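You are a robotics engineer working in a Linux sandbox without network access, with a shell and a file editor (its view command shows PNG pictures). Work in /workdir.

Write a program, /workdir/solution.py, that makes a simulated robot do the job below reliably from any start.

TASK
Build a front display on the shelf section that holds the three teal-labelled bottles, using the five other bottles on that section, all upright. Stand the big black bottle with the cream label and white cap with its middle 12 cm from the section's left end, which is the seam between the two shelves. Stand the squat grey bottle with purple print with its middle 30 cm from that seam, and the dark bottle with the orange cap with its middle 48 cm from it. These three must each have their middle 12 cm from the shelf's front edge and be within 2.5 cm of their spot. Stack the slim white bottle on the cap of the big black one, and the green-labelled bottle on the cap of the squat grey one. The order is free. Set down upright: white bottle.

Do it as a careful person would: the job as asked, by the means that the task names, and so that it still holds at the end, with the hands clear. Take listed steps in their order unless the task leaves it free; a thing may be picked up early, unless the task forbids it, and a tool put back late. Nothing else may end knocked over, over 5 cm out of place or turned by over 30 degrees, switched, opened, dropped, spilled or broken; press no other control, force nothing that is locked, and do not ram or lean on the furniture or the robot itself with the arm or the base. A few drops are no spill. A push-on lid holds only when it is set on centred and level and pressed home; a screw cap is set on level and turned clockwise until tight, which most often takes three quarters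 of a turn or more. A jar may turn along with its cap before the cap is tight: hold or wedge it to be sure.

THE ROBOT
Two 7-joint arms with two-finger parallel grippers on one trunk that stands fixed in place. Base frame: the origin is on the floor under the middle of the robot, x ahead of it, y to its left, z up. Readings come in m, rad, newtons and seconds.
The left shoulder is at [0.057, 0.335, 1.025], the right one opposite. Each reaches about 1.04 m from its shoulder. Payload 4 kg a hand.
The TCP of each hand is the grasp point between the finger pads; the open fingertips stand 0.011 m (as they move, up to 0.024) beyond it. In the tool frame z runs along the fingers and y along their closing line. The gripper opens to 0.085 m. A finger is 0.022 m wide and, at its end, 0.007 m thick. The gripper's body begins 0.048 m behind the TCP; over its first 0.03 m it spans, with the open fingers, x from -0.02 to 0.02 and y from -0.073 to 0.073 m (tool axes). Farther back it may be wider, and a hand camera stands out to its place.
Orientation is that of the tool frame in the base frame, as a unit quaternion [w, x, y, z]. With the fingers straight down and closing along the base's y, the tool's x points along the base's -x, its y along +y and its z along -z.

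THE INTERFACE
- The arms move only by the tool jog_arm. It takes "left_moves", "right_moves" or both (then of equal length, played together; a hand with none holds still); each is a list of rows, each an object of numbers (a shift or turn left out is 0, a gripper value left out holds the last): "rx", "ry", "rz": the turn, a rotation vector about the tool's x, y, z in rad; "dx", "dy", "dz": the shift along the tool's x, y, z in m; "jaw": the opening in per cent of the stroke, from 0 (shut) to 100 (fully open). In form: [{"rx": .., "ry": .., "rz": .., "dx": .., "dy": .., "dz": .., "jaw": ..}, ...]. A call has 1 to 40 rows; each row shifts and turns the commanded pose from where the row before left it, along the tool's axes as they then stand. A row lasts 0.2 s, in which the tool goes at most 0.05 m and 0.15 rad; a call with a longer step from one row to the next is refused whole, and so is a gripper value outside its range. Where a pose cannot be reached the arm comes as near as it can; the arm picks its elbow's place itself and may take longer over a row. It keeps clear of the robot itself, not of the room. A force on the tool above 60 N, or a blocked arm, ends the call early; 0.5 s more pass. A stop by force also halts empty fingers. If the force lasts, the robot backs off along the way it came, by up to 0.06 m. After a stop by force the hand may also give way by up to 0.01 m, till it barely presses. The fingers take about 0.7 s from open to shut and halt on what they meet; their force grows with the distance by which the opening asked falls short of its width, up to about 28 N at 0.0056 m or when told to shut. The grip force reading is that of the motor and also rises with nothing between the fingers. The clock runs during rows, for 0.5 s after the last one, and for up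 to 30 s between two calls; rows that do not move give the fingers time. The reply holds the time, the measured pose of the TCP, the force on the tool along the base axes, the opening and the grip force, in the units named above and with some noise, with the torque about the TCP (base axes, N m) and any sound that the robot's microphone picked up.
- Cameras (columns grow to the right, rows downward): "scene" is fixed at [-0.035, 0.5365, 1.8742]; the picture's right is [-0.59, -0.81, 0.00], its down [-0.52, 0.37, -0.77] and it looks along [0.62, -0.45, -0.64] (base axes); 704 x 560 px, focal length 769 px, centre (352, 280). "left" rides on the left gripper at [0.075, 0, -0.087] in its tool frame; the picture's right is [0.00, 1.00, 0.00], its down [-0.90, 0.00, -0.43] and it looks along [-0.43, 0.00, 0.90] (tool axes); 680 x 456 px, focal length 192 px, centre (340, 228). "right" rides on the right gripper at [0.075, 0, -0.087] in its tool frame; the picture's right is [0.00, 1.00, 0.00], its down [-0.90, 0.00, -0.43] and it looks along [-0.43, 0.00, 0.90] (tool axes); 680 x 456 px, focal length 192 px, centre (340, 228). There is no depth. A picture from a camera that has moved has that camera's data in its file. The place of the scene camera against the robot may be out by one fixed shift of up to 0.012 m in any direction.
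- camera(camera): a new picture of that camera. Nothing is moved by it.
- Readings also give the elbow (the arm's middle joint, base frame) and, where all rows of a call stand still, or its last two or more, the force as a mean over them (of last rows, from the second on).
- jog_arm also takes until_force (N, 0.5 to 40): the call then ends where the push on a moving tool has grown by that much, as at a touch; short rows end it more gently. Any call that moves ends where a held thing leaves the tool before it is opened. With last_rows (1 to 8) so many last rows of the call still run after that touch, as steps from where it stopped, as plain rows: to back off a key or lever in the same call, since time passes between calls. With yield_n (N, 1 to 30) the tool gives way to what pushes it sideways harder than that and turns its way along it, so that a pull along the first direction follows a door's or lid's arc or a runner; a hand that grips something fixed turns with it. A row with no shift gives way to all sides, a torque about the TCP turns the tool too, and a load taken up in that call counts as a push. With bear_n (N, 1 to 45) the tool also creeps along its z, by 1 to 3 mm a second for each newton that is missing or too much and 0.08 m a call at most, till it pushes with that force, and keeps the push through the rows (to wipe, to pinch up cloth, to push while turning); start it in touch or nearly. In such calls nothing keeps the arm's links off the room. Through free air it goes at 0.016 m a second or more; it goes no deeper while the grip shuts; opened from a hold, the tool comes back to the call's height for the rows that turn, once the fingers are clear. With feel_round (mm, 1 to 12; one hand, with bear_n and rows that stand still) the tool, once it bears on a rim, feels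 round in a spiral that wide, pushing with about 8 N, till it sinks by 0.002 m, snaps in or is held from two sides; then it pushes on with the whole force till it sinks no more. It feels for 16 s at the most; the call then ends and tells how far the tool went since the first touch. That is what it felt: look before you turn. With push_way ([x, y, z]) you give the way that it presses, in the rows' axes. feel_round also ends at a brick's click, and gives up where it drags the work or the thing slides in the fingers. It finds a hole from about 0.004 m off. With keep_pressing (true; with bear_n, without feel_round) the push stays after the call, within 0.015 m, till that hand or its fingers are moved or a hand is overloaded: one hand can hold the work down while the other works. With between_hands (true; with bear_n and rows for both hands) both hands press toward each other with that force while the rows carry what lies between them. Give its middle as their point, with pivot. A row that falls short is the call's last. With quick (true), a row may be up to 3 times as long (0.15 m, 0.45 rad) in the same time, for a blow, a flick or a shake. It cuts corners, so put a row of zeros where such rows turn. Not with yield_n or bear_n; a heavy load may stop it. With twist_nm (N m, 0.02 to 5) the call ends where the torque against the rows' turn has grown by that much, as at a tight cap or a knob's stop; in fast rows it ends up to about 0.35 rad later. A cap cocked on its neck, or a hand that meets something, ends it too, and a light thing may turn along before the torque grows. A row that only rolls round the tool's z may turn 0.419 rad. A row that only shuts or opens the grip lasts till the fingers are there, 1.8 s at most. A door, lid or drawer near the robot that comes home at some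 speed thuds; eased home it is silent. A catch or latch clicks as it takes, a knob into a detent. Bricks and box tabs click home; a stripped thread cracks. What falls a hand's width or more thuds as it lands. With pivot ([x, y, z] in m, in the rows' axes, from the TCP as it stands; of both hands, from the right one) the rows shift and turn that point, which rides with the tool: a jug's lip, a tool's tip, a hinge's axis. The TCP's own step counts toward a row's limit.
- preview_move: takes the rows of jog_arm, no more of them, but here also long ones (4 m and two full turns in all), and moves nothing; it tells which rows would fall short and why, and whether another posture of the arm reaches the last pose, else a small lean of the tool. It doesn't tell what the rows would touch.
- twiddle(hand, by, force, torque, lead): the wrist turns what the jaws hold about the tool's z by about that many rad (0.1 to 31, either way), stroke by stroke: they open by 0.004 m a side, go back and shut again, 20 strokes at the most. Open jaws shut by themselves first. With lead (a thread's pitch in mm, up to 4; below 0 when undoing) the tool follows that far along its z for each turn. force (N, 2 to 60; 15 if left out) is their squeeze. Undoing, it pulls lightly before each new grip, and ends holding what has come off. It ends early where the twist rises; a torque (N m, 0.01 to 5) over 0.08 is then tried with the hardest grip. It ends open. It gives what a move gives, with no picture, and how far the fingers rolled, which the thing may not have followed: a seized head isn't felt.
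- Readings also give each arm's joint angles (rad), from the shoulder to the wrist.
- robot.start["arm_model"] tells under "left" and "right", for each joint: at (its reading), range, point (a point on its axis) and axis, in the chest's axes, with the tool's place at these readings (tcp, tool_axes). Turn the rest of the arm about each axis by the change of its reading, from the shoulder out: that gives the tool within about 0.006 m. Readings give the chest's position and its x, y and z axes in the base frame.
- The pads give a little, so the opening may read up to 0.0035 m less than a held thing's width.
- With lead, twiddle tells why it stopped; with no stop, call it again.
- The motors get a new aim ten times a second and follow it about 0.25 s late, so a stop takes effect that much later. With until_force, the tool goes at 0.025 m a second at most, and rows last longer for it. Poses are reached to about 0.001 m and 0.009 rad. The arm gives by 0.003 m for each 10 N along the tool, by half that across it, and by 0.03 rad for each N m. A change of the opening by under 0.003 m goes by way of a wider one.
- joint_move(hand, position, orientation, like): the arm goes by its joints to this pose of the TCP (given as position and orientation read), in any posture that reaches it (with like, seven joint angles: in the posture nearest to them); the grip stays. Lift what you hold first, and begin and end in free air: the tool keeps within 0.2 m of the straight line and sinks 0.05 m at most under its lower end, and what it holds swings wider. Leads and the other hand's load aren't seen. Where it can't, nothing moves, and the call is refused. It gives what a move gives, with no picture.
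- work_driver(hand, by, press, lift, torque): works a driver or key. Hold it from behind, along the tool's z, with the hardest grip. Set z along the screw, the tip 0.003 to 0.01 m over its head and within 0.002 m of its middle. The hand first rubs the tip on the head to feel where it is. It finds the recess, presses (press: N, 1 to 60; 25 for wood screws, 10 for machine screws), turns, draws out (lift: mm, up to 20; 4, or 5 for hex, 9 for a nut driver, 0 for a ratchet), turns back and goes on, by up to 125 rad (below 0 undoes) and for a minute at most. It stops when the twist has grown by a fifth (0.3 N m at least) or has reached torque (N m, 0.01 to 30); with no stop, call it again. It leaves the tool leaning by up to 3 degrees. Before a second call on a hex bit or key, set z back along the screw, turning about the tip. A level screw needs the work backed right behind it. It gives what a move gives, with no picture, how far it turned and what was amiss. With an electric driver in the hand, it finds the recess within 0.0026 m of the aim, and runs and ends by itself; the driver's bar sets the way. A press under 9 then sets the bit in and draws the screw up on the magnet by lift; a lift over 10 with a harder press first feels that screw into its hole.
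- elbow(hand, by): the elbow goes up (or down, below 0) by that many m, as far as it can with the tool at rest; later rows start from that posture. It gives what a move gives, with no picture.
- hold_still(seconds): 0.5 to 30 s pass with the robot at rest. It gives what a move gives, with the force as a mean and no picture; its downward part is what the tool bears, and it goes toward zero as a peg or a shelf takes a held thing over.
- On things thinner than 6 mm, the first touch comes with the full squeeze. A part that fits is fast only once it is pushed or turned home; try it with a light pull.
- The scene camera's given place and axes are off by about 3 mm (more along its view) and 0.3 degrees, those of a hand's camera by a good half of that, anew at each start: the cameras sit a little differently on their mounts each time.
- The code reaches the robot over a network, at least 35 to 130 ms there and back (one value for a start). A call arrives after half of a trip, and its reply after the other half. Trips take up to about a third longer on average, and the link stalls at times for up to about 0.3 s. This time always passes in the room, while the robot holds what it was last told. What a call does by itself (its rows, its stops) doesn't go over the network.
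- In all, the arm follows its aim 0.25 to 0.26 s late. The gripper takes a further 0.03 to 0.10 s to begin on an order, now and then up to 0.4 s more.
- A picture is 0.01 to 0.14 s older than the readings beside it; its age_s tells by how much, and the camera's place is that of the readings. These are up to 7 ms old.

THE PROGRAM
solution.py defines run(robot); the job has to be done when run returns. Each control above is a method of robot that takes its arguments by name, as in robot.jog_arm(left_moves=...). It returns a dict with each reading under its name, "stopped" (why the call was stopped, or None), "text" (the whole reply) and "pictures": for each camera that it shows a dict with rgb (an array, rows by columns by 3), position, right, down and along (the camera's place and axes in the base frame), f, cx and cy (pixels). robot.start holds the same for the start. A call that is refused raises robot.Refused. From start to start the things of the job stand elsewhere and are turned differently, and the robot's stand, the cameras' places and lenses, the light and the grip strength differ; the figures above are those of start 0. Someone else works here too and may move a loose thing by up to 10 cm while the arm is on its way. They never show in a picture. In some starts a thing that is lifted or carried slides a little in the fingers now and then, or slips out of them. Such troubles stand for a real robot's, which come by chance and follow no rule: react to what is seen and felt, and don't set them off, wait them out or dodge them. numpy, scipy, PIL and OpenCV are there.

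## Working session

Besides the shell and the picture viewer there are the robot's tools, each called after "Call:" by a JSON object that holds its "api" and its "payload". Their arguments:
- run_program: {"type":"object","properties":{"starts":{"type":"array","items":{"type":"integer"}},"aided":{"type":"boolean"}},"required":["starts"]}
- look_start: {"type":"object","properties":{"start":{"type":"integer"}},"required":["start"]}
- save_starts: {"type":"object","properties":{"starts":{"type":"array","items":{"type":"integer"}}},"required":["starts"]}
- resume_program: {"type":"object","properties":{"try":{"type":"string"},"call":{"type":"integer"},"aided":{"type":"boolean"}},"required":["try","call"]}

Start 0 reads:
time_s: 0.0
left_position: [0.2975, 0.5872, 1.2199]
left_orientation: [0.0, 0.0, 1.0, 0.0]
left_wrist_force: [-0.4, 0.0, 0.1]
left_wrist_torque: [0.03, 0.01, 0.01]
left_gripper_width: 0.085
left_grasp_force: 0.1
left_joint angles: [-0.522, 0.11, 0.37, 1.189, -0.042, 1.85, -2.264]
left_elbow: [0.0994, 0.36, 1.4438]
right_position: [0.3659, -0.0877, 1.22]
right_orientation: [0.0, 0.0, 1.0, 0.0]
right_wrist_force: [-1.1, -0.3, -0.6]
right_wrist_torque: [-0.04, 0.02, 0.01]
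right_gripper_width: 0.0852
right_grasp_force: 0.1
right_joint angles: [0.579, 0.22, -0.126, 1.049, 0.028, 1.873, 2.447]
right_elbow: [0.1408, -0.2831, 1.4383]
chest position: [-0.0002, 0.0002, 1.0246]
chest axes: [[1.0, -0.0002, 0.0], [0.0002, 1.0, 0.0], [0.0, 0.0, 1.0]]
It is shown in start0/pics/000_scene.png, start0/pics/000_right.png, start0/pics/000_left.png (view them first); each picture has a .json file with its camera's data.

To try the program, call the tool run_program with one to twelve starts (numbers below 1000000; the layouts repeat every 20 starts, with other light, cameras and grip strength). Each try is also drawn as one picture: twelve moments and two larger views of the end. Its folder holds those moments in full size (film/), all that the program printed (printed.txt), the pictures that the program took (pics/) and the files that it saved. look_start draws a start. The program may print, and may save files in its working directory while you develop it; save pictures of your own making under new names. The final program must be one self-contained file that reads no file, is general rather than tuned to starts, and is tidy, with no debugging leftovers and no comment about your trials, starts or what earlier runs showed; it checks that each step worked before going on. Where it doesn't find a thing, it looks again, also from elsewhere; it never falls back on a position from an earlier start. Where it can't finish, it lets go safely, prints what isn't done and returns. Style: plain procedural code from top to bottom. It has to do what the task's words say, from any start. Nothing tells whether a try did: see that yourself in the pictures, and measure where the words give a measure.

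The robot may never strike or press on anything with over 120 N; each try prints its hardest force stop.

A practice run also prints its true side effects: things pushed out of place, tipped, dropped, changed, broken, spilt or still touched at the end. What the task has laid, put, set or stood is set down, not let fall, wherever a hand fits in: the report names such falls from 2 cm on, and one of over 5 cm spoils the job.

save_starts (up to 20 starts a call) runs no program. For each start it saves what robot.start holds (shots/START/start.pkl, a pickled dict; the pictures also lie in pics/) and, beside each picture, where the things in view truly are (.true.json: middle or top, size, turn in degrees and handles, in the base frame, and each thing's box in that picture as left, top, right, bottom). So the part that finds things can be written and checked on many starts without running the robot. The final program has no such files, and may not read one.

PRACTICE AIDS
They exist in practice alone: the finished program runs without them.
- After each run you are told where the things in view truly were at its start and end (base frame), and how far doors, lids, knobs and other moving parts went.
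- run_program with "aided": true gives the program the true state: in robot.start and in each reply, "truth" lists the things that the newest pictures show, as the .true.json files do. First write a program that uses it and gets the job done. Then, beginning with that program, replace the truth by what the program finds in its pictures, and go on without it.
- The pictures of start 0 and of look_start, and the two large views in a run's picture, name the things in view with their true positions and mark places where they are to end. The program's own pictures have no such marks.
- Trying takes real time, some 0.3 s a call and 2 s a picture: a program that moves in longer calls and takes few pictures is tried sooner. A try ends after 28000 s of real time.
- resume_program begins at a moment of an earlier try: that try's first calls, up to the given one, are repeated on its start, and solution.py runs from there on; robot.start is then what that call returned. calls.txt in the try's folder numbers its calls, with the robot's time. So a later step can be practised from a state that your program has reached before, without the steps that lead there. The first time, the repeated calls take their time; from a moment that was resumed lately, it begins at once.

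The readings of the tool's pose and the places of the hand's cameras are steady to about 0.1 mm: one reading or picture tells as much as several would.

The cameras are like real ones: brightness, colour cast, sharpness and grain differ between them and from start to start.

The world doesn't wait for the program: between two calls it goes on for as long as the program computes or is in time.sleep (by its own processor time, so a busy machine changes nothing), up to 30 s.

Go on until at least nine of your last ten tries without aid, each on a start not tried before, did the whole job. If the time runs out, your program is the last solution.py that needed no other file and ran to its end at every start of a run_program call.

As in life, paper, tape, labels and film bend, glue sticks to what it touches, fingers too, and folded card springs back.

```bash
cd /workdir; ls -laR . | head -50; cat start0/pics/*.json; nproc; free -g; python3 -c "import cv2, numpy, scipy; print(cv2.__version__, numpy.__version__, scipy.__version__)"; pip list 2>/dev/null
```

```text
.:
total 16
drwxr-xr-x  4 agent agent 4096 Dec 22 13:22 .
drwxr-xr-x 22 root  root  4096 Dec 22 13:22 ..
drwxr-xr-x  2 agent agent 4096 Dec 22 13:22 pics
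drwxr-xr-x  3 agent agent 4096 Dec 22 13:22 start0

./pics:
total 8
drwxr-xr-x 2 agent agent 4096 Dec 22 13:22 .
drwxr-xr-x 4 agent agent 4096 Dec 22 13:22 ..

./start0:
total 12
drwxr-xr-x 3 agent agent 4096 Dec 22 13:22 .
drwxr-xr-x 4 agent agent 4096 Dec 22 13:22 ..
drwxr-xr-x 2 agent agent 4096 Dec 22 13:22 pics

./start0/pics:
total 1228
drwxr-xr-x 2 agent agent   4096 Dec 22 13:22 .
drwxr-xr-x 3 agent agent   4096 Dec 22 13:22 ..
-rw-r--r-- 1 agent agent    197 Jan  1  1970 000_left.json
-rw-r--r-- 1 agent agent 371933 Jan  1  1970 000_left.png
-rw-r--r-- 1 agent agent    197 Jan  1  1970 000_right.json
-rw-r--r-- 1 agent agent 371263 Jan  1  1970 000_right.png
-rw-r--r-- 1 agent agent    196 Jan  1  1970 000_scene.json
-rw-r--r-- 1 agent agent 488615 Jan  1  1970 000_scene.png
{"position": [0.2223, 0.5875, 1.3074], "right": [0.0019, 1.0, -0.0001], "down": [0.9025, -0.0016, 0.4307], "along": [0.4307, -0.0009, -0.9025], "f": 192.4, "cx": 340.0, "cy": 228.0, "age_s": 0.039}{"position": [0.2915, -0.0872, 1.3077], "right": [0.0026, 1.0, 0.0001], "down": [0.9028, -0.0024, 0.4302], "along": [0.4302, -0.0011, -0.9028], "f": 192.4, "cx": 340.0, "cy": 228.0, "age_s": 0.043}{"position": [-0.035, 0.5365, 1.8742], "right": [-0.5867, -0.8098, 0.0], "down": [-0.5167, 0.3743, -0.77], "along": [0.6236, -0.4518, -0.638], "f": 769.3, "cx": 352.0, "cy": 280.0, "age_s": 0.042}2
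               total        used        free      shared  buff/cache   available
Mem:               3           0           3           0           0           3
Swap:              0           0           0
4.12.0 2.3.5 1.16.1
```

View /workdir/start0/pics/000_scene.png

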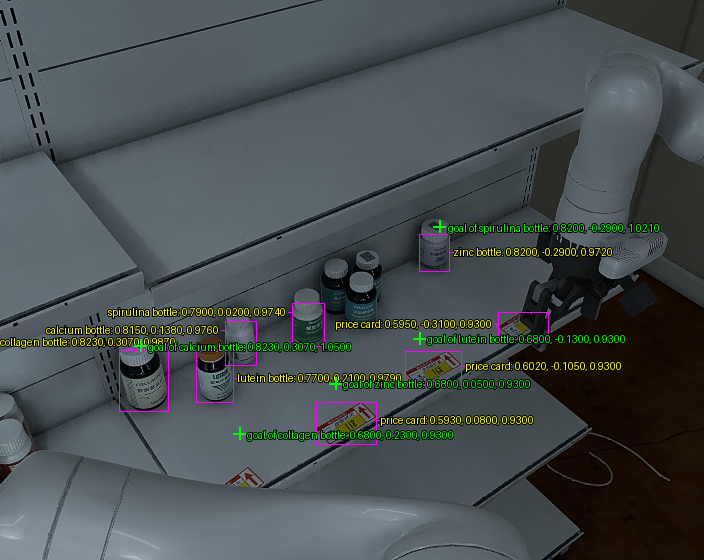

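View /workdir/start0/pics/000_right.png

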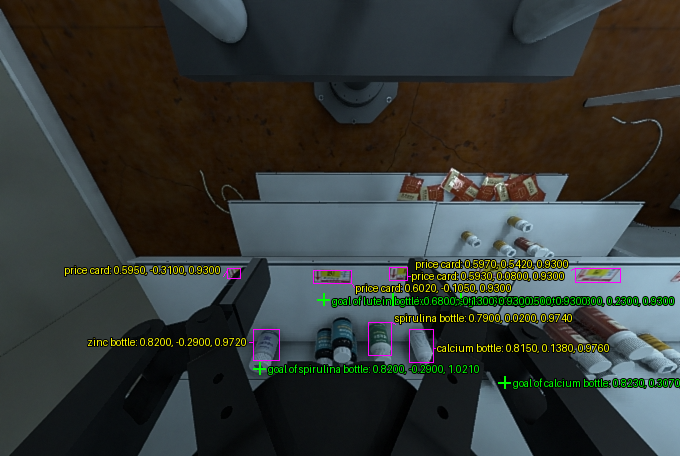

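View /workdir/start0/pics/000_left.png

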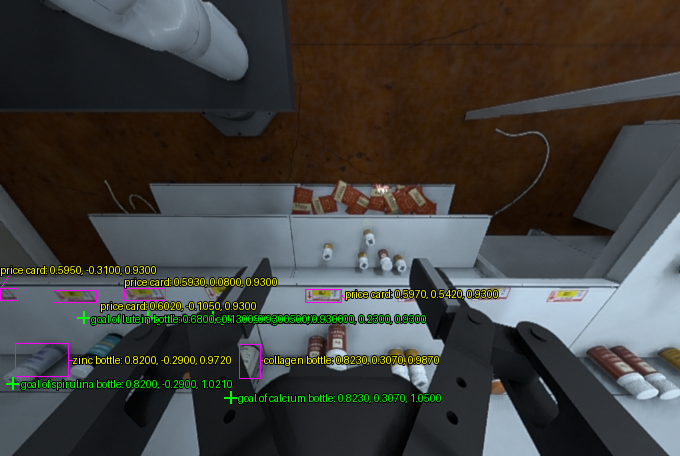

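Call:
{"api": "save_starts", "payload": {"starts": [0,1,2,3,4,5,6,7,8,9,10,11,12,13,14,15,16,17,18,19]}}

```text
shots/0: start.pkl, pics/000_scene.true.json, pics/000_right.true.json, pics/000_left.true.json
shots/1: start.pkl, pics/000_scene.true.json, pics/000_right.true.json, pics/000_left.true.json
shots/2: start.pkl, pics/000_scene.true.json, pics/000_right.true.json, pics/000_left.true.json
shots/3: start.pkl, pics/000_scene.true.json, pics/000_right.true.json, pics/000_left.true.json
shots/4: start.pkl, pics/000_scene.true.json, pics/000_right.true.json, pics/000_left.true.json
shots/5: start.pkl, pics/000_scene.true.json, pics/000_right.true.json, pics/000_left.true.json
shots/6: start.pkl, pics/000_scene.true.json, pics/000_right.true.json, pics/000_left.true.json
shots/7: start.pkl, pics/000_scene.true.json, pics/000_right.true.json, pics/000_left.true.json
shots/8: start.pkl, pics/000_scene.true.json, pics/000_right.true.json, pics/000_left.true.json
shots/9: start.pkl, pics/000_scene.true.json, pics/000_right.true.json, pics/000_left.true.json
shots/10: start.pkl, pics/000_scene.true.json, pics/000_right.true.json, pics/000_left.true.json
shots/11: start.pkl, pics/000_scene.true.json, pics/000_right.true.json, pics/000_left.true.json
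shots/12: start.pkl, pics/000_scene.true.json, pics/000_right.true.json, pics/000_left.true.json
shots/13: start.pkl, pics/000_scene.true.json, pics/000_right.true.json, pics/000_left.true.json
shots/14: start.pkl, pics/000_scene.true.json, pics/000_right.true.json, pics/000_left.true.json
shots/15: start.pkl, pics/000_scene.true.json, pics/000_right.true.json, pics/000_left.true.json
shots/16: start.pkl, pics/000_scene.true.json, pics/000_right.true.json, pics/000_left.true.json
shots/17: start.pkl, pics/000_scene.true.json, pics/000_right.true.json, pics/000_left.true.json
shots/18: start.pkl, pics/000_scene.true.json, pics/000_right.true.json, pics/000_left.true.json
shots/19: start.pkl, pics/000_scene.true.json, pics/000_right.true.json, pics/000_left.true.json
```

```bash
cd /workdir; ls shots/0 shots/0/pics; cat shots/0/pics/000_scene.true.json; echo; cat shots/0/pics/000_left.true.json; echo; python3 -c "
import pickle
s=pickle.load(open('shots/0/start.pkl','rb'))
for k,v in s.items():
    if k=='pictures':
        for c,p in v.items(): print(c,{a:(b if a!='rgb' else b.shape) for a,b in p.items()})
    else: print(k,':',v)
"
```

```text
shots/0:
pics
start.pkl

shots/0/pics:
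000_left.json
000_left.png
000_left.true.json
000_right.json
000_right.png
000_right.true.json
000_scene.json
000_scene.png
000_scene.true.json
{"time_s": 0.0, "things": [{"name": "collagen bottle", "centre": [0.823, 0.307, 0.987], "size": [0.062, 0.062, 0.113], "yaw": -98.0, "tilt": 0, "foot_top_z": [0.93, 1.043], "box": [119, 350, 168, 411]}, {"name": "right bay main shelf", "top": [0.71, -0.121, 0.93], "size": [0.88, 0.25], "yaw": -90.0}, {"name": "zinc bottle", "centre": [0.82, -0.29, 0.972], "size": [0.054, 0.054, 0.084], "yaw": -100.0, "tilt": 0, "foot_top_z": [0.93, 1.014], "box": [419, 234, 449, 271]}, {"name": "lutein bottle", "centre": [0.77, 0.21, 0.979], "size": [0.051, 0.051, 0.097], "yaw": -90.0, "tilt": 0, "foot_top_z": [0.93, 1.027], "box": [196, 351, 233, 402]}, {"name": "calcium bottle", "centre": [0.815, 0.138, 0.976], "size": [0.045, 0.045, 0.091], "yaw": 49.0, "tilt": 0, "foot_top_z": [0.93, 1.021], "box": [225, 321, 256, 365]}, {"name": "spirulina bottle", "centre": [0.79, 0.02, 0.974], "size": [0.052, 0.052, 0.088], "yaw": -90.0, "tilt": 0, "foot_top_z": [0.93, 1.018], "box": [292, 303, 324, 346]}, {"name": "price card", "centre": [0.602, -0.105, 0.93], "size": [0.091, 0.039, 0.0], "yaw": -92.0, "tilt": 0, "foot_top_z": [0.93, 0.93], "box": [405, 351, 461, 387]}, {"name": "price card", "centre": [0.593, 0.08, 0.93], "size": [0.091, 0.039, 0.0], "yaw": -89.0, "tilt": 0, "foot_top_z": [0.93, 0.93], "box": [316, 402, 376, 444]}, {"name": "price card", "centre": [0.597, 0.542, 0.93], "size": [0.091, 0.039, 0.0], "yaw": -92.0, "tilt": 0, "foot_top_z": [0.93, 0.93]}, {"name": "price card", "centre": [0.595, -0.31, 0.93], "size": [0.091, 0.039, 0.0], "yaw": -88.0, "tilt": 0, "foot_top_z": [0.93, 0.93], "box": [498, 312, 548, 339]}]}
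{"time_s": 0.0, "things": [{"name": "collagen bottle", "centre": [0.823, 0.307, 0.987], "size": [0.062, 0.062, 0.113], "yaw": -98.0, "tilt": 0, "foot_top_z": [0.93, 1.043], "box": [239, 344, 260, 378]}, {"name": "right bay main shelf", "top": [0.71, -0.121, 0.93], "size": [0.88, 0.25], "yaw": -90.0}, {"name": "zinc bottle", "centre": [0.82, -0.29, 0.972], "size": [0.054, 0.054, 0.084], "yaw": -100.0, "tilt": 0, "foot_top_z": [0.93, 1.014], "box": [15, 343, 68, 376]}, {"name": "lutein bottle", "centre": [0.77, 0.21, 0.979], "size": [0.051, 0.051, 0.097], "yaw": -90.0, "tilt": 0, "foot_top_z": [0.93, 1.027]}, {"name": "calcium bottle", "centre": [0.815, 0.138, 0.976], "size": [0.045, 0.045, 0.091], "yaw": 49.0, "tilt": 0, "foot_top_z": [0.93, 1.021]}, {"name": "spirulina bottle", "centre": [0.79, 0.02, 0.974], "size": [0.052, 0.052, 0.088], "yaw": -90.0, "tilt": 0, "foot_top_z": [0.93, 1.018]}, {"name": "price card", "centre": [0.602, -0.105, 0.93], "size": [0.091, 0.039, 0.0], "yaw": -92.0, "tilt": 0, "foot_top_z": [0.93, 0.93], "box": [53, 290, 96, 302]}, {"name": "price card", "centre": [0.593, 0.08, 0.93], "size": [0.091, 0.039, 0.0], "yaw": -89.0, "tilt": 0, "foot_top_z": [0.93, 0.93], "box": [124, 288, 165, 300]}, {"name": "price card", "centre": [0.597, 0.542, 0.93], "size": [0.091, 0.039, 0.0], "yaw": -92.0, "tilt": 0, "foot_top_z": [0.93, 0.93], "box": [305, 289, 341, 302]}, {"name": "price card", "centre": [0.595, -0.31, 0.93], "size": [0.091, 0.039, 0.0], "yaw": -88.0, "tilt": 0, "foot_top_z": [0.93, 0.93], "box": [0, 288, 17, 300]}]}
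stopped : None
text : time_s: 0.0
left_position: [0.2975, 0.5872, 1.2199]
left_orientation: [0.0, 0.0, 1.0, 0.0]
left_wrist_force: [-0.4, 0.0, 0.1]
left_wrist_torque: [0.03, 0.01, 0.01]
left_gripper_width: 0.085
left_grasp_force: 0.1
left_joint angles: [-0.522, 0.11, 0.37, 1.189, -0.042, 1.85, -2.264]
left_elbow: [0.0994, 0.36, 1.4438]
right_position: [0.3659, -0.0877, 1.22]
right_orientation: [0.0, 0.0, 1.0, 0.0]
right_wrist_force: [-1.1, -0.3, -0.6]
right_wrist_torque: [-0.04, 0.02, 0.01]
right_gripper_width: 0.0852
right_grasp_force: 0.1
right_joint angles: [0.579, 0.22, -0.126, 1.049, 0.028, 1.873, 2.447]
right_elbow: [0.1408, -0.2831, 1.4383]
chest position: [-0.0002, 0.0002, 1.0246]
chest axes: [[1.0, -0.0002, 0.0], [0.0002, 1.0, 0.0], [0.0, 0.0, 1.0]]
time_s : 0.0
left_position : [0.2975, 0.5872, 1.2199]
left_orientation : [0.0, 0.0, 1.0, 0.0]
left_wrist_force : [-0.4, 0.0, 0.1]
left_wrist_torque : [0.03, 0.01, 0.01]
left_gripper_width : 0.085
left_grasp_force : 0.1
left_joint angles : [-0.522, 0.11, 0.37, 1.189, -0.042, 1.85, -2.264]
left_elbow : [0.0994, 0.36, 1.4438]
right_position : [0.3659, -0.0877, 1.22]
right_orientation : [0.0, 0.0, 1.0, 0.0]
right_wrist_force : [-1.1, -0.3, -0.6]
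right_wrist_torque : [-0.04, 0.02, 0.01]
right_gripper_width : 0.0852
right_grasp_force : 0.1
right_joint angles : [0.579, 0.22, -0.126, 1.049, 0.028, 1.873, 2.447]
right_elbow : [0.1408, -0.2831, 1.4383]
chest position : [-0.0002, 0.0002, 1.0246]
chest axes : [[1.0, -0.0002, 0.0], [0.0002, 1.0, 0.0], [0.0, 0.0, 1.0]]
scene {'position': array([-0.035 ,  0.5365,  1.8742]), 'right': array([-0.5867, -0.8098,  0.    ]), 'down': array([-0.5167,  0.3743, -0.77  ]), 'along': array([ 0.6236, -0.4518, -0.638 ]), 'f': 769.3, 'cx': 352.0, 'cy': 280.0, 'age_s': 0.042, 'rgb': (560, 704, 3)}
right {'position': array([ 0.2915, -0.0872,  1.3077]), 'right': array([2.6e-03, 1.0e+00, 1.0e-04]), 'down': array([ 0.9028, -0.0024,  0.4302]), 'along': array([ 0.4302, -0.0011, -0.9028]), 'f': 192.4, 'cx': 340.0, 'cy': 228.0, 'age_s': 0.043, 'rgb': (456, 680, 3)}
left {'position': array([0.2223, 0.5875, 1.3074]), 'right': array([ 1.9e-03,  1.0e+00, -1.0e-04]), 'down': array([ 0.9025, -0.0016,  0.4307]), 'along': array([ 4.307e-01, -9.000e-04, -9.025e-01]), 'f': 192.4, 'cx': 340.0, 'cy': 228.0, 'age_s': 0.039, 'rgb': (456, 680, 3)}
arm_model : {'left': {'at': [-0.52098, 0.10978, 0.36966, 1.18839, -0.04119, 1.85057, -2.26439], 'range': [[-3.05433, 3.05433], [-2.19911, 2.19911], [-3.05433, 3.05433], [0.03491, 2.53073], [-3.05433, 3.05433], [-2.04204, 2.04204], [-3.05433, 3.05433]], 'point': [[0.06, 0.33, -0.1284], [0.0573, 0.3347, 0.0], [0.0741, 0.3517, 0.2091], [0.0991, 0.3591, 0.418], [0.2321, 0.5091, 0.4753], [0.2973, 0.5873, 0.5046], [0.2974, 0.5872, 0.3371]], 'axis': [[0.0, 0.0, -1.0], [-0.4977, 0.8673, 0.0], [0.095, 0.0545, 0.994], [-0.7756, 0.63, 0.0396], [0.6144, 0.7391, 0.2762], [-0.769, 0.6392, 0.0], [0.0, 0.0001, -1.0]], 'slides': [False, False, False, False, False, False, False], 'tcp':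 [0.2974, 0.5872, 0.1951], 'tool_axes': [[-1.0, 0.0, 0.0], [0.0, 1.0, 0.0001], [0.0, 0.0001, -1.0]]}, 'right': {'at': [0.57962, 0.22061, -0.12566, 1.04947, 0.02845, 1.87291, 2.4473], 'range': [[-3.05433, 3.05433], [-2.19911, 2.19911], [-3.05433, 3.05433], [0.03491, 2.53073], [-3.05433, 3.05433], [-2.04204, 2.04204], [-3.05433, 3.05433]], 'point': [[0.06, -0.33, -0.1284], [0.0629, -0.3345, 0.0], [0.105, -0.3146, 0.2053], [0.1394, -0.2845, 0.4107], [0.2883, -0.1524, 0.473], [0.3659, -0.0877, 0.5045], [0.3658, -0.0875, 0.337]], 'axis': [[0.0, 0.0, 1.0], [-0.5477, 0.8367, 0.0], [-0.1831, -0.1199, -0.9758], [-0.6457, 0.7631, 0.0274], [-0.734, -0.6104, -0.2977], [-0.6394, 0.7689, 0.0003], [0.0, -0.0004, 1.0]], 'slides': [False, False, False, False, False, False, False], 'tcp': [0.3658, -0.0874, 0.195], 'tool_axes': [[-1.0, 0.0005, 0.0001], [0.0005, 1.0, 0.0004], [0.0, 0.0004, -1.0]]}}
```

```bash
cd /workdir; cat > summ.py <<'E'
import json,pickle,sys
for i in map(int,sys.argv[1:]):
    s=pickle.load(open(f'shots/{i}/start.pkl','rb'))
    T={}
    for c in ['scene','left','right']:
        for t in json.load(open(f'shots/{i}/pics/000_{c}.true.json'))['things']:
            if t['name']!='price card': T[t['name']]=t
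    print(i,'L',s['left_position'],'R',s['right_position'],'cam',s['pictures']['scene']['position'],s['pictures']['scene']['f'],s['pictures']['left']['f'], s['chest position'])
    for n in sorted(T):
        t=T[n]; print('    ',n,t.get('centre',t.get('top')),t['size'],t['yaw'],t.get('tilt'))
E
python3 summ.py $(seq 0 19)
python3 -c "
from PIL import Image
import numpy as np
for k in range(5):
    ims=[np.array(Image.open(f'shots/{i}/pics/000_scene.png').convert('RGB')) for i in range(4*k,4*k+4)]
    Image.fromarray(np.vstack([np.hstack(ims[:2]),np.hstack(ims[2:])])).save(f'pics/m{k}.png')
"
```

```text
0 L [0.2975, 0.5872, 1.2199] R [0.3659, -0.0877, 1.22] cam [-0.035   0.5365  1.8742] 769.3 192.4 [-0.0002, 0.0002, 1.0246]
     calcium bottle [0.815, 0.138, 0.976] [0.045, 0.045, 0.091] 49.0 0
     collagen bottle [0.823, 0.307, 0.987] [0.062, 0.062, 0.113] -98.0 0
     lutein bottle [0.77, 0.21, 0.979] [0.051, 0.051, 0.097] -90.0 0
     right bay main shelf [0.71, -0.121, 0.93] [0.88, 0.25] -90.0 None
     spirulina bottle [0.79, 0.02, 0.974] [0.052, 0.052, 0.088] -90.0 0
     zinc bottle [0.82, -0.29, 0.972] [0.054, 0.054, 0.084] -100.0 0
1 L [0.2837, 0.5994, 1.2209] R [0.3571, -0.1183, 1.2209] cam [-0.0394 -0.7068  1.6522] 769.3 192.4 [-0.0, 0.0, 1.0247]
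     bottle cap [0.673, 0.628, 1.032] [0.046, 0.046, 0.021] -95.0 0
     calcium bottle [0.782, 0.164, 0.976] [0.045, 0.045, 0.091] -68.0 0
     collagen bottle [0.761, 0.37, 0.987] [0.062, 0.062, 0.113] 169.0 0
     lutein bottle [0.706, 0.184, 0.979] [0.051, 0.051, 0.097] -22.0 0
     right bay main shelf [0.66, -0.071, 0.93] [0.88, 0.25] -90.0 None
     spirulina bottle [0.74, 0.07, 0.974] [0.052, 0.052, 0.088] -90.0 0
     zinc bottle [0.77, -0.24, 0.972] [0.054, 0.054, 0.084] -100.0 0
2 L [0.2327, 0.6345, 1.2198] R [0.4725, -0.4859, 1.1296] cam [-0.1865  0.8846  1.2755] 769.3 192.4 [-0.0, -0.0001, 1.0246]
     bottle cap [0.625, 0.668, 1.032] [0.046, 0.046, 0.021] -90.0 0
     calcium bottle [0.655, 0.234, 0.976] [0.045, 0.045, 0.091] -92.0 0
     collagen bottle [0.673, 0.457, 0.987] [0.062, 0.062, 0.113] -98.0 0
     iron bottle [0.573, 0.728, 0.985] [0.052, 0.052, 0.109] -95.0 0
     lutein bottle [0.617, 0.318, 0.979] [0.051, 0.051, 0.097] 114.0 0
     right bay main shelf [0.56, 0.03, 0.93] [0.88, 0.25] -90.0 None
     spirulina bottle [0.64, 0.17, 0.974] [0.052, 0.052, 0.088] -90.0 0
     zinc bottle [0.67, -0.14, 0.972] [0.054, 0.054, 0.084] -100.0 0
3 L [0.2597, 0.6159, 1.2427] R [0.374, -0.0356, 1.2508] cam [0.042  0.6577 1.8761] 769.3 192.4 [-0.0001, 0.0001, 1.0247]
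     bottle cap [0.727, 0.034, 1.017] [0.04, 0.04, 0.014] -95.0 0
     calcium bottle [0.718, 0.201, 0.976] [0.045, 0.045, 0.091] 142.0 0
     collagen bottle [0.723, 0.407, 0.987] [0.062, 0.062, 0.113] -98.0 0
     fish oil bottle [0.671, 0.02, 0.975] [0.055, 0.055, 0.09] -115.0 0
     lutein bottle [0.67, 0.31, 0.979] [0.051, 0.051, 0.097] -90.0 0
     right bay main shelf [0.61, -0.021, 0.93] [0.88, 0.25] -90.0 None
     spirulina bottle [0.69, 0.12, 0.974] [0.052, 0.052, 0.088] -90.0 0
     zinc bottle [0.72, -0.19, 0.972] [0.054, 0.054, 0.084] -100.0 0
4 L [0.3039, 0.5809, 1.2197] R [0.3455, -0.1491, 1.2198] cam [ 0.1689 -0.6939  1.8798] 705.5 192.4 [-0.0001, -0.0002, 1.0249]
     calcium bottle [0.832, 0.114, 0.976] [0.045, 0.045, 0.091] -68.0 0
     collagen bottle [0.823, 0.307, 0.987] [0.062, 0.062, 0.113] -98.0 0
     lutein bottle [0.776, 0.213, 0.979] [0.051, 0.051, 0.097] 97.0 0
     right bay main shelf [0.71, -0.121, 0.93] [0.88, 0.25] -90.0 None
     spirulina bottle [0.79, 0.02, 0.974] [0.052, 0.052, 0.088] -90.0 0
     zinc bottle [0.82, -0.29, 0.972] [0.054, 0.054, 0.084] -100.0 0
5 L [0.287, 0.5966, 1.2197] R [0.3624, -0.1017, 1.2198] cam [-0.1463 -1.1812  1.362 ] 769.3 192.4 [0.0001, -0.0, 1.0248]
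     calcium bottle [0.832, 0.164, 0.976] [0.045, 0.045, 0.091] -68.0 0
     collagen bottle [0.823, 0.357, 0.987] [0.062, 0.062, 0.113] -98.0 0
     lutein bottle [0.769, 0.272, 0.979] [0.051, 0.051, 0.097] 151.0 0
     right bay main shelf [0.71, -0.071, 0.93] [0.88, 0.25] -90.0 None
     spirulina bottle [0.79, 0.07, 0.974] [0.052, 0.052, 0.088] -90.0 0
     zinc bottle [0.82, -0.24, 0.972] [0.054, 0.054, 0.084] -100.0 0
6 L [0.3379, 0.1657, 1.2197] R [0.3545, -0.1254, 1.2197] cam [0.1505 0.3908 1.8126] 769.3 192.4 [0.0001, 0.0, 1.025]
     calcium bottle [0.871, 0.05, 0.976] [0.045, 0.045, 0.091] -115.0 0
     collagen bottle [0.873, 0.257, 0.987] [0.062, 0.062, 0.113] -98.0 0
     lutein bottle [0.812, 0.172, 0.979] [0.051, 0.051, 0.097] -178.0 0
     right bay main shelf [0.76, -0.171, 0.93] [0.88, 0.25] -90.0 None
     spirulina bottle [0.84, -0.03, 0.974] [0.052, 0.052, 0.088] -90.0 0
     zinc bottle [0.87, -0.34, 0.972] [0.054, 0.054, 0.084] -100.0 0
7 L [0.3157, 0.5692, 1.2431] R [0.3532, -0.129, 1.2198] cam [0.0969 0.4816 1.9844] 769.3 192.4 [-0.0001, -0.0, 1.0248]
     calcium bottle [0.867, 0.049, 0.976] [0.045, 0.045, 0.091] -176.0 0
     collagen bottle [0.873, 0.257, 0.987] [0.062, 0.062, 0.113] -98.0 0
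     lutein bottle [0.822, 0.135, 0.979] [0.051, 0.051, 0.097] -143.0 0
     right bay main shelf [0.76, -0.171, 0.93] [0.88, 0.25] -90.0 None
     spirulina bottle [0.84, -0.03, 0.974] [0.052, 0.052, 0.088] -90.0 0
     zinc bottle [0.87, -0.34, 0.972] [0.054, 0.054, 0.084] -100.0 0
8 L [0.3286, 0.3214, 1.2201] R [0.3746, -0.0334, 1.22] cam [-0.0728  0.7814  1.41  ] 731.0 192.4 [-0.0001, -0.0001, 1.0248]
     bottle cap [0.69, 0.22, 1.013] [0.041, 0.041, 0.018] -90.0 0
     calcium bottle [0.707, 0.317, 0.976] [0.045, 0.045, 0.091] 6.0 0
     collagen bottle [0.723, 0.507, 0.987] [0.062, 0.062, 0.113] -98.0 0
     fish oil bottle [0.671, 0.12, 0.975] [0.055, 0.055, 0.09] -115.0 0
     lutein bottle [0.675, 0.394, 0.979] [0.051, 0.051, 0.097] -148.0 0
     right bay main shelf [0.61, 0.079, 0.93] [0.88, 0.25] -90.0 None
     spirulina bottle [0.69, 0.22, 0.974] [0.052, 0.052, 0.088] -90.0 0
     zinc bottle [0.72, -0.09, 0.972] [0.054, 0.054, 0.084] -100.0 0
9 L [0.3483, 0.1417, 1.2199] R [0.3435, -0.1533, 1.2199] cam [ 0.0354 -0.0225  1.5082] 305.1 192.4 [-0.0002, -0.0001, 1.0249]
     calcium bottle [0.861, 0.038, 0.976] [0.045, 0.045, 0.091] -26.0 0
     collagen bottle [0.873, 0.257, 0.987] [0.062, 0.062, 0.113] -98.0 0
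     lutein bottle [0.812, 0.166, 0.979] [0.051, 0.051, 0.097] -111.0 0
     right bay main shelf [0.76, -0.171, 0.93] [0.88, 0.25] -90.0 None
     spirulina bottle [0.84, -0.03, 0.974] [0.052, 0.052, 0.088] -90.0 0
     zinc bottle [0.87, -0.34, 0.972] [0.054, 0.054, 0.084] -100.0 0
10 L [0.3387, 0.1632, 1.2196] R [0.3482, -0.1418, 1.2197] cam [0.0866 0.6422 1.3783] 677.8 192.4 [0.0, -0.0002, 1.0248]
     calcium bottle [0.866, 0.079, 0.976] [0.045, 0.045, 0.091] -90.0 0
     collagen bottle [0.873, 0.257, 0.987] [0.062, 0.062, 0.113] -98.0 0
     lutein bottle [0.812, 0.164, 0.979] [0.051, 0.051, 0.097] -128.0 0
     right bay main shelf [0.76, -0.171, 0.93] [0.88, 0.25] -90.0 None
     spirulina bottle [0.84, -0.03, 0.974] [0.052, 0.052, 0.088] -90.0 0
     zinc bottle [0.87, -0.34, 0.972] [0.054, 0.054, 0.084] -100.0 0
11 L [0.3128, 0.2092, 1.2209] R [0.3651, -0.0904, 1.2208] cam [0.0683 0.8294 2.0502] 769.3 192.4 [-0.0, -0.0001, 1.0247]
     calcium bottle [0.916, 0.209, 0.976] [0.045, 0.045, 0.091] -157.0 0
     collagen bottle [0.912, 0.403, 0.987] [0.062, 0.062, 0.113] 66.0 0
     lutein bottle [0.87, 0.31, 0.979] [0.051, 0.051, 0.097] -90.0 0
     right bay main shelf [0.81, -0.021, 0.93] [0.88, 0.25] -90.0 None
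     spirulina bottle [0.89, 0.12, 0.974] [0.052, 0.052, 0.088] -90.0 0
     zinc bottle [0.92, -0.19, 0.972] [0.054, 0.054, 0.084] -100.0 0
12 L [0.273, 0.6079, 1.2199] R [0.3637, -0.258, 1.1291] cam [-0.8735  1.127   1.6411] 769.3 192.4 [-0.0, 0.0, 1.0246]
     bottle cap [0.664, -0.075, 1.017] [0.04, 0.04, 0.014] -90.0 0
     calcium bottle [0.662, 0.18, 0.976] [0.045, 0.045, 0.091] -68.0 0
     collagen bottle [0.673, 0.357, 0.987] [0.062, 0.062, 0.113] -98.0 0
     fish oil bottle [0.664, -0.075, 0.975] [0.055, 0.055, 0.09] -90.0 0
     iron bottle [0.573, 0.628, 0.985] [0.052, 0.052, 0.109] -95.0 0
     lutein bottle [0.62, 0.26, 0.979] [0.051, 0.051, 0.097] -90.0 0
     right bay main shelf [0.56, -0.07, 0.93] [0.88, 0.25] -90.0 None
     spirulina bottle [0.64, 0.07, 0.974] [0.052, 0.052, 0.088] -90.0 0
     zinc bottle [0.67, -0.24, 0.972] [0.054, 0.054, 0.084] -100.0 0
13 L [0.3148, 0.5701, 1.2502] R [0.344, -0.1525, 1.2208] cam [ 0.0337 -0.0235  1.5055] 270.9 192.4 [0.0, -0.0, 1.0247]
     calcium bottle [0.865, 0.041, 0.976] [0.045, 0.045, 0.091] -23.0 0
     collagen bottle [0.865, 0.262, 0.987] [0.062, 0.062, 0.113] 98.0 0
     lutein bottle [0.82, 0.16, 0.979] [0.051, 0.051, 0.097] -90.0 0
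     right bay main shelf [0.76, -0.171, 0.93] [0.88, 0.25] -90.0 None
     spirulina bottle [0.84, -0.03, 0.974] [0.052, 0.052, 0.088] -90.0 0
     zinc bottle [0.87, -0.34, 0.972] [0.054, 0.054, 0.084] -100.0 0
14 L [0.3006, 0.5837, 1.2209] R [0.3566, -0.12, 1.2209] cam [-0.0123  0.5991  1.8426] 769.3 192.4 [-0.0001, 0.0002, 1.0247]
     calcium bottle [0.813, 0.099, 0.976] [0.045, 0.045, 0.091] -105.0 0
     collagen bottle [0.823, 0.285, 0.987] [0.062, 0.062, 0.113] 0.0 0
     lutein bottle [0.76, 0.18, 0.979] [0.051, 0.051, 0.097] 53.0 0
     right bay main shelf [0.71, -0.121, 0.93] [0.88, 0.25] -90.0 None
     spirulina bottle [0.79, 0.02, 0.974] [0.052, 0.052, 0.088] -90.0 0
     zinc bottle [0.82, -0.29, 0.972] [0.054, 0.054, 0.084] -100.0 0
15 L [0.2849, 0.5985, 1.2198] R [0.3524, -0.1321, 1.2198] cam [ 0.0213 -0.8741  1.3525] 691.2 192.4 [0.0, -0.0001, 1.0246]
     bottle cap [0.721, -0.03, 1.017] [0.04, 0.04, 0.014] -115.0 0
     calcium bottle [0.782, 0.164, 0.976] [0.045, 0.045, 0.091] -68.0 0
     collagen bottle [0.773, 0.357, 0.987] [0.062, 0.062, 0.113] -98.0 0
     lutein bottle [0.706, 0.198, 0.979] [0.051, 0.051, 0.097] -94.0 0
     right bay main shelf [0.66, -0.071, 0.93] [0.88, 0.25] -90.0 None
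     spirulina bottle [0.74, 0.07, 0.974] [0.052, 0.052, 0.088] -90.0 0
     zinc bottle [0.77, -0.24, 0.972] [0.054, 0.054, 0.084] -100.0 0
16 L [0.3149, 0.57, 1.221] R [0.3518, -0.1326, 1.2209] cam [ 0.0406 -0.0239  1.5214] 312.1 192.4 [0.0, -0.0001, 1.0248]
     calcium bottle [0.858, 0.058, 0.976] [0.045, 0.045, 0.091] -115.0 0
     collagen bottle [0.858, 0.261, 0.987] [0.062, 0.062, 0.113] -176.0 0
     lutein bottle [0.839, 0.138, 0.979] [0.051, 0.051, 0.097] -85.0 0
     right bay main shelf [0.76, -0.171, 0.93] [0.88, 0.25] -90.0 None
     spirulina bottle [0.84, -0.03, 0.974] [0.052, 0.052, 0.088] -90.0 0
     zinc bottle [0.87, -0.34, 0.972] [0.054, 0.054, 0.084] -100.0 0
17 L [0.3135, 0.571, 1.2198] R [0.3327, -0.1757, 1.2198] cam [ 0.0546 -0.7994  1.7085] 764.6 192.4 [0.0, 0.0, 1.0247]
     calcium bottle [0.869, 0.082, 0.976] [0.045, 0.045, 0.091] -82.0 0
     collagen bottle [0.873, 0.257, 0.987] [0.062, 0.062, 0.113] -98.0 0
     lutein bottle [0.833, 0.159, 0.979] [0.051, 0.051, 0.097] 6.0 0
     right bay main shelf [0.76, -0.171, 0.93] [0.88, 0.25] -90.0 None
     spirulina bottle [0.84, -0.03, 0.974] [0.052, 0.052, 0.088] -90.0 0
     zinc bottle [0.87, -0.34, 0.972] [0.054, 0.054, 0.084] -100.0 0
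18 L [0.3144, 0.5704, 1.22] R [0.3581, -0.1147, 1.2197] cam [-0.0676 -1.2061  1.6672] 769.3 192.4 [-0.0, -0.0001, 1.025]
     calcium bottle [0.862, 0.057, 0.976] [0.045, 0.045, 0.091] -71.0 0
     collagen bottle [0.873, 0.257, 0.987] [0.062, 0.062, 0.113] -98.0 0
     lutein bottle [0.82, 0.16, 0.979] [0.051, 0.051, 0.097] -90.0 0
     right bay main shelf [0.76, -0.171, 0.93] [0.88, 0.25] -90.0 None
     spirulina bottle [0.84, -0.03, 0.974] [0.052, 0.052, 0.088] -90.0 0
     zinc bottle [0.87, -0.34, 0.972] [0.054, 0.054, 0.084] -100.0 0
19 L [0.3202, 0.5636, 1.2197] R [0.3507, -0.1372, 1.2197] cam [0.0442 0.6321 1.8609] 769.3 192.4 [0.0, -0.0, 1.0247]
     bottle cap [0.725, 0.521, 1.032] [0.046, 0.046, 0.021] -60.0 0
     calcium bottle [0.779, 0.088, 0.976] [0.045, 0.045, 0.091] 0.0 0
     collagen bottle [0.773, 0.257, 0.987] [0.062, 0.062, 0.113] -98.0 0
     fish oil bottle [0.721, -0.13, 0.975] [0.055, 0.055, 0.09] -115.0 0
     iron bottle [0.673, 0.528, 0.985] [0.052, 0.052, 0.109] -95.0 0
     lutein bottle [0.72, 0.16, 0.979] [0.051, 0.051, 0.097] -90.0 0
     right bay main shelf [0.66, -0.171, 0.93] [0.88, 0.25] -90.0 None
     spirulina bottle [0.74, -0.03, 0.974] [0.052, 0.052, 0.088] -90.0 0
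     zinc bottle [0.77, -0.34, 0.972] [0.054, 0.054, 0.084] -100.0 0
```

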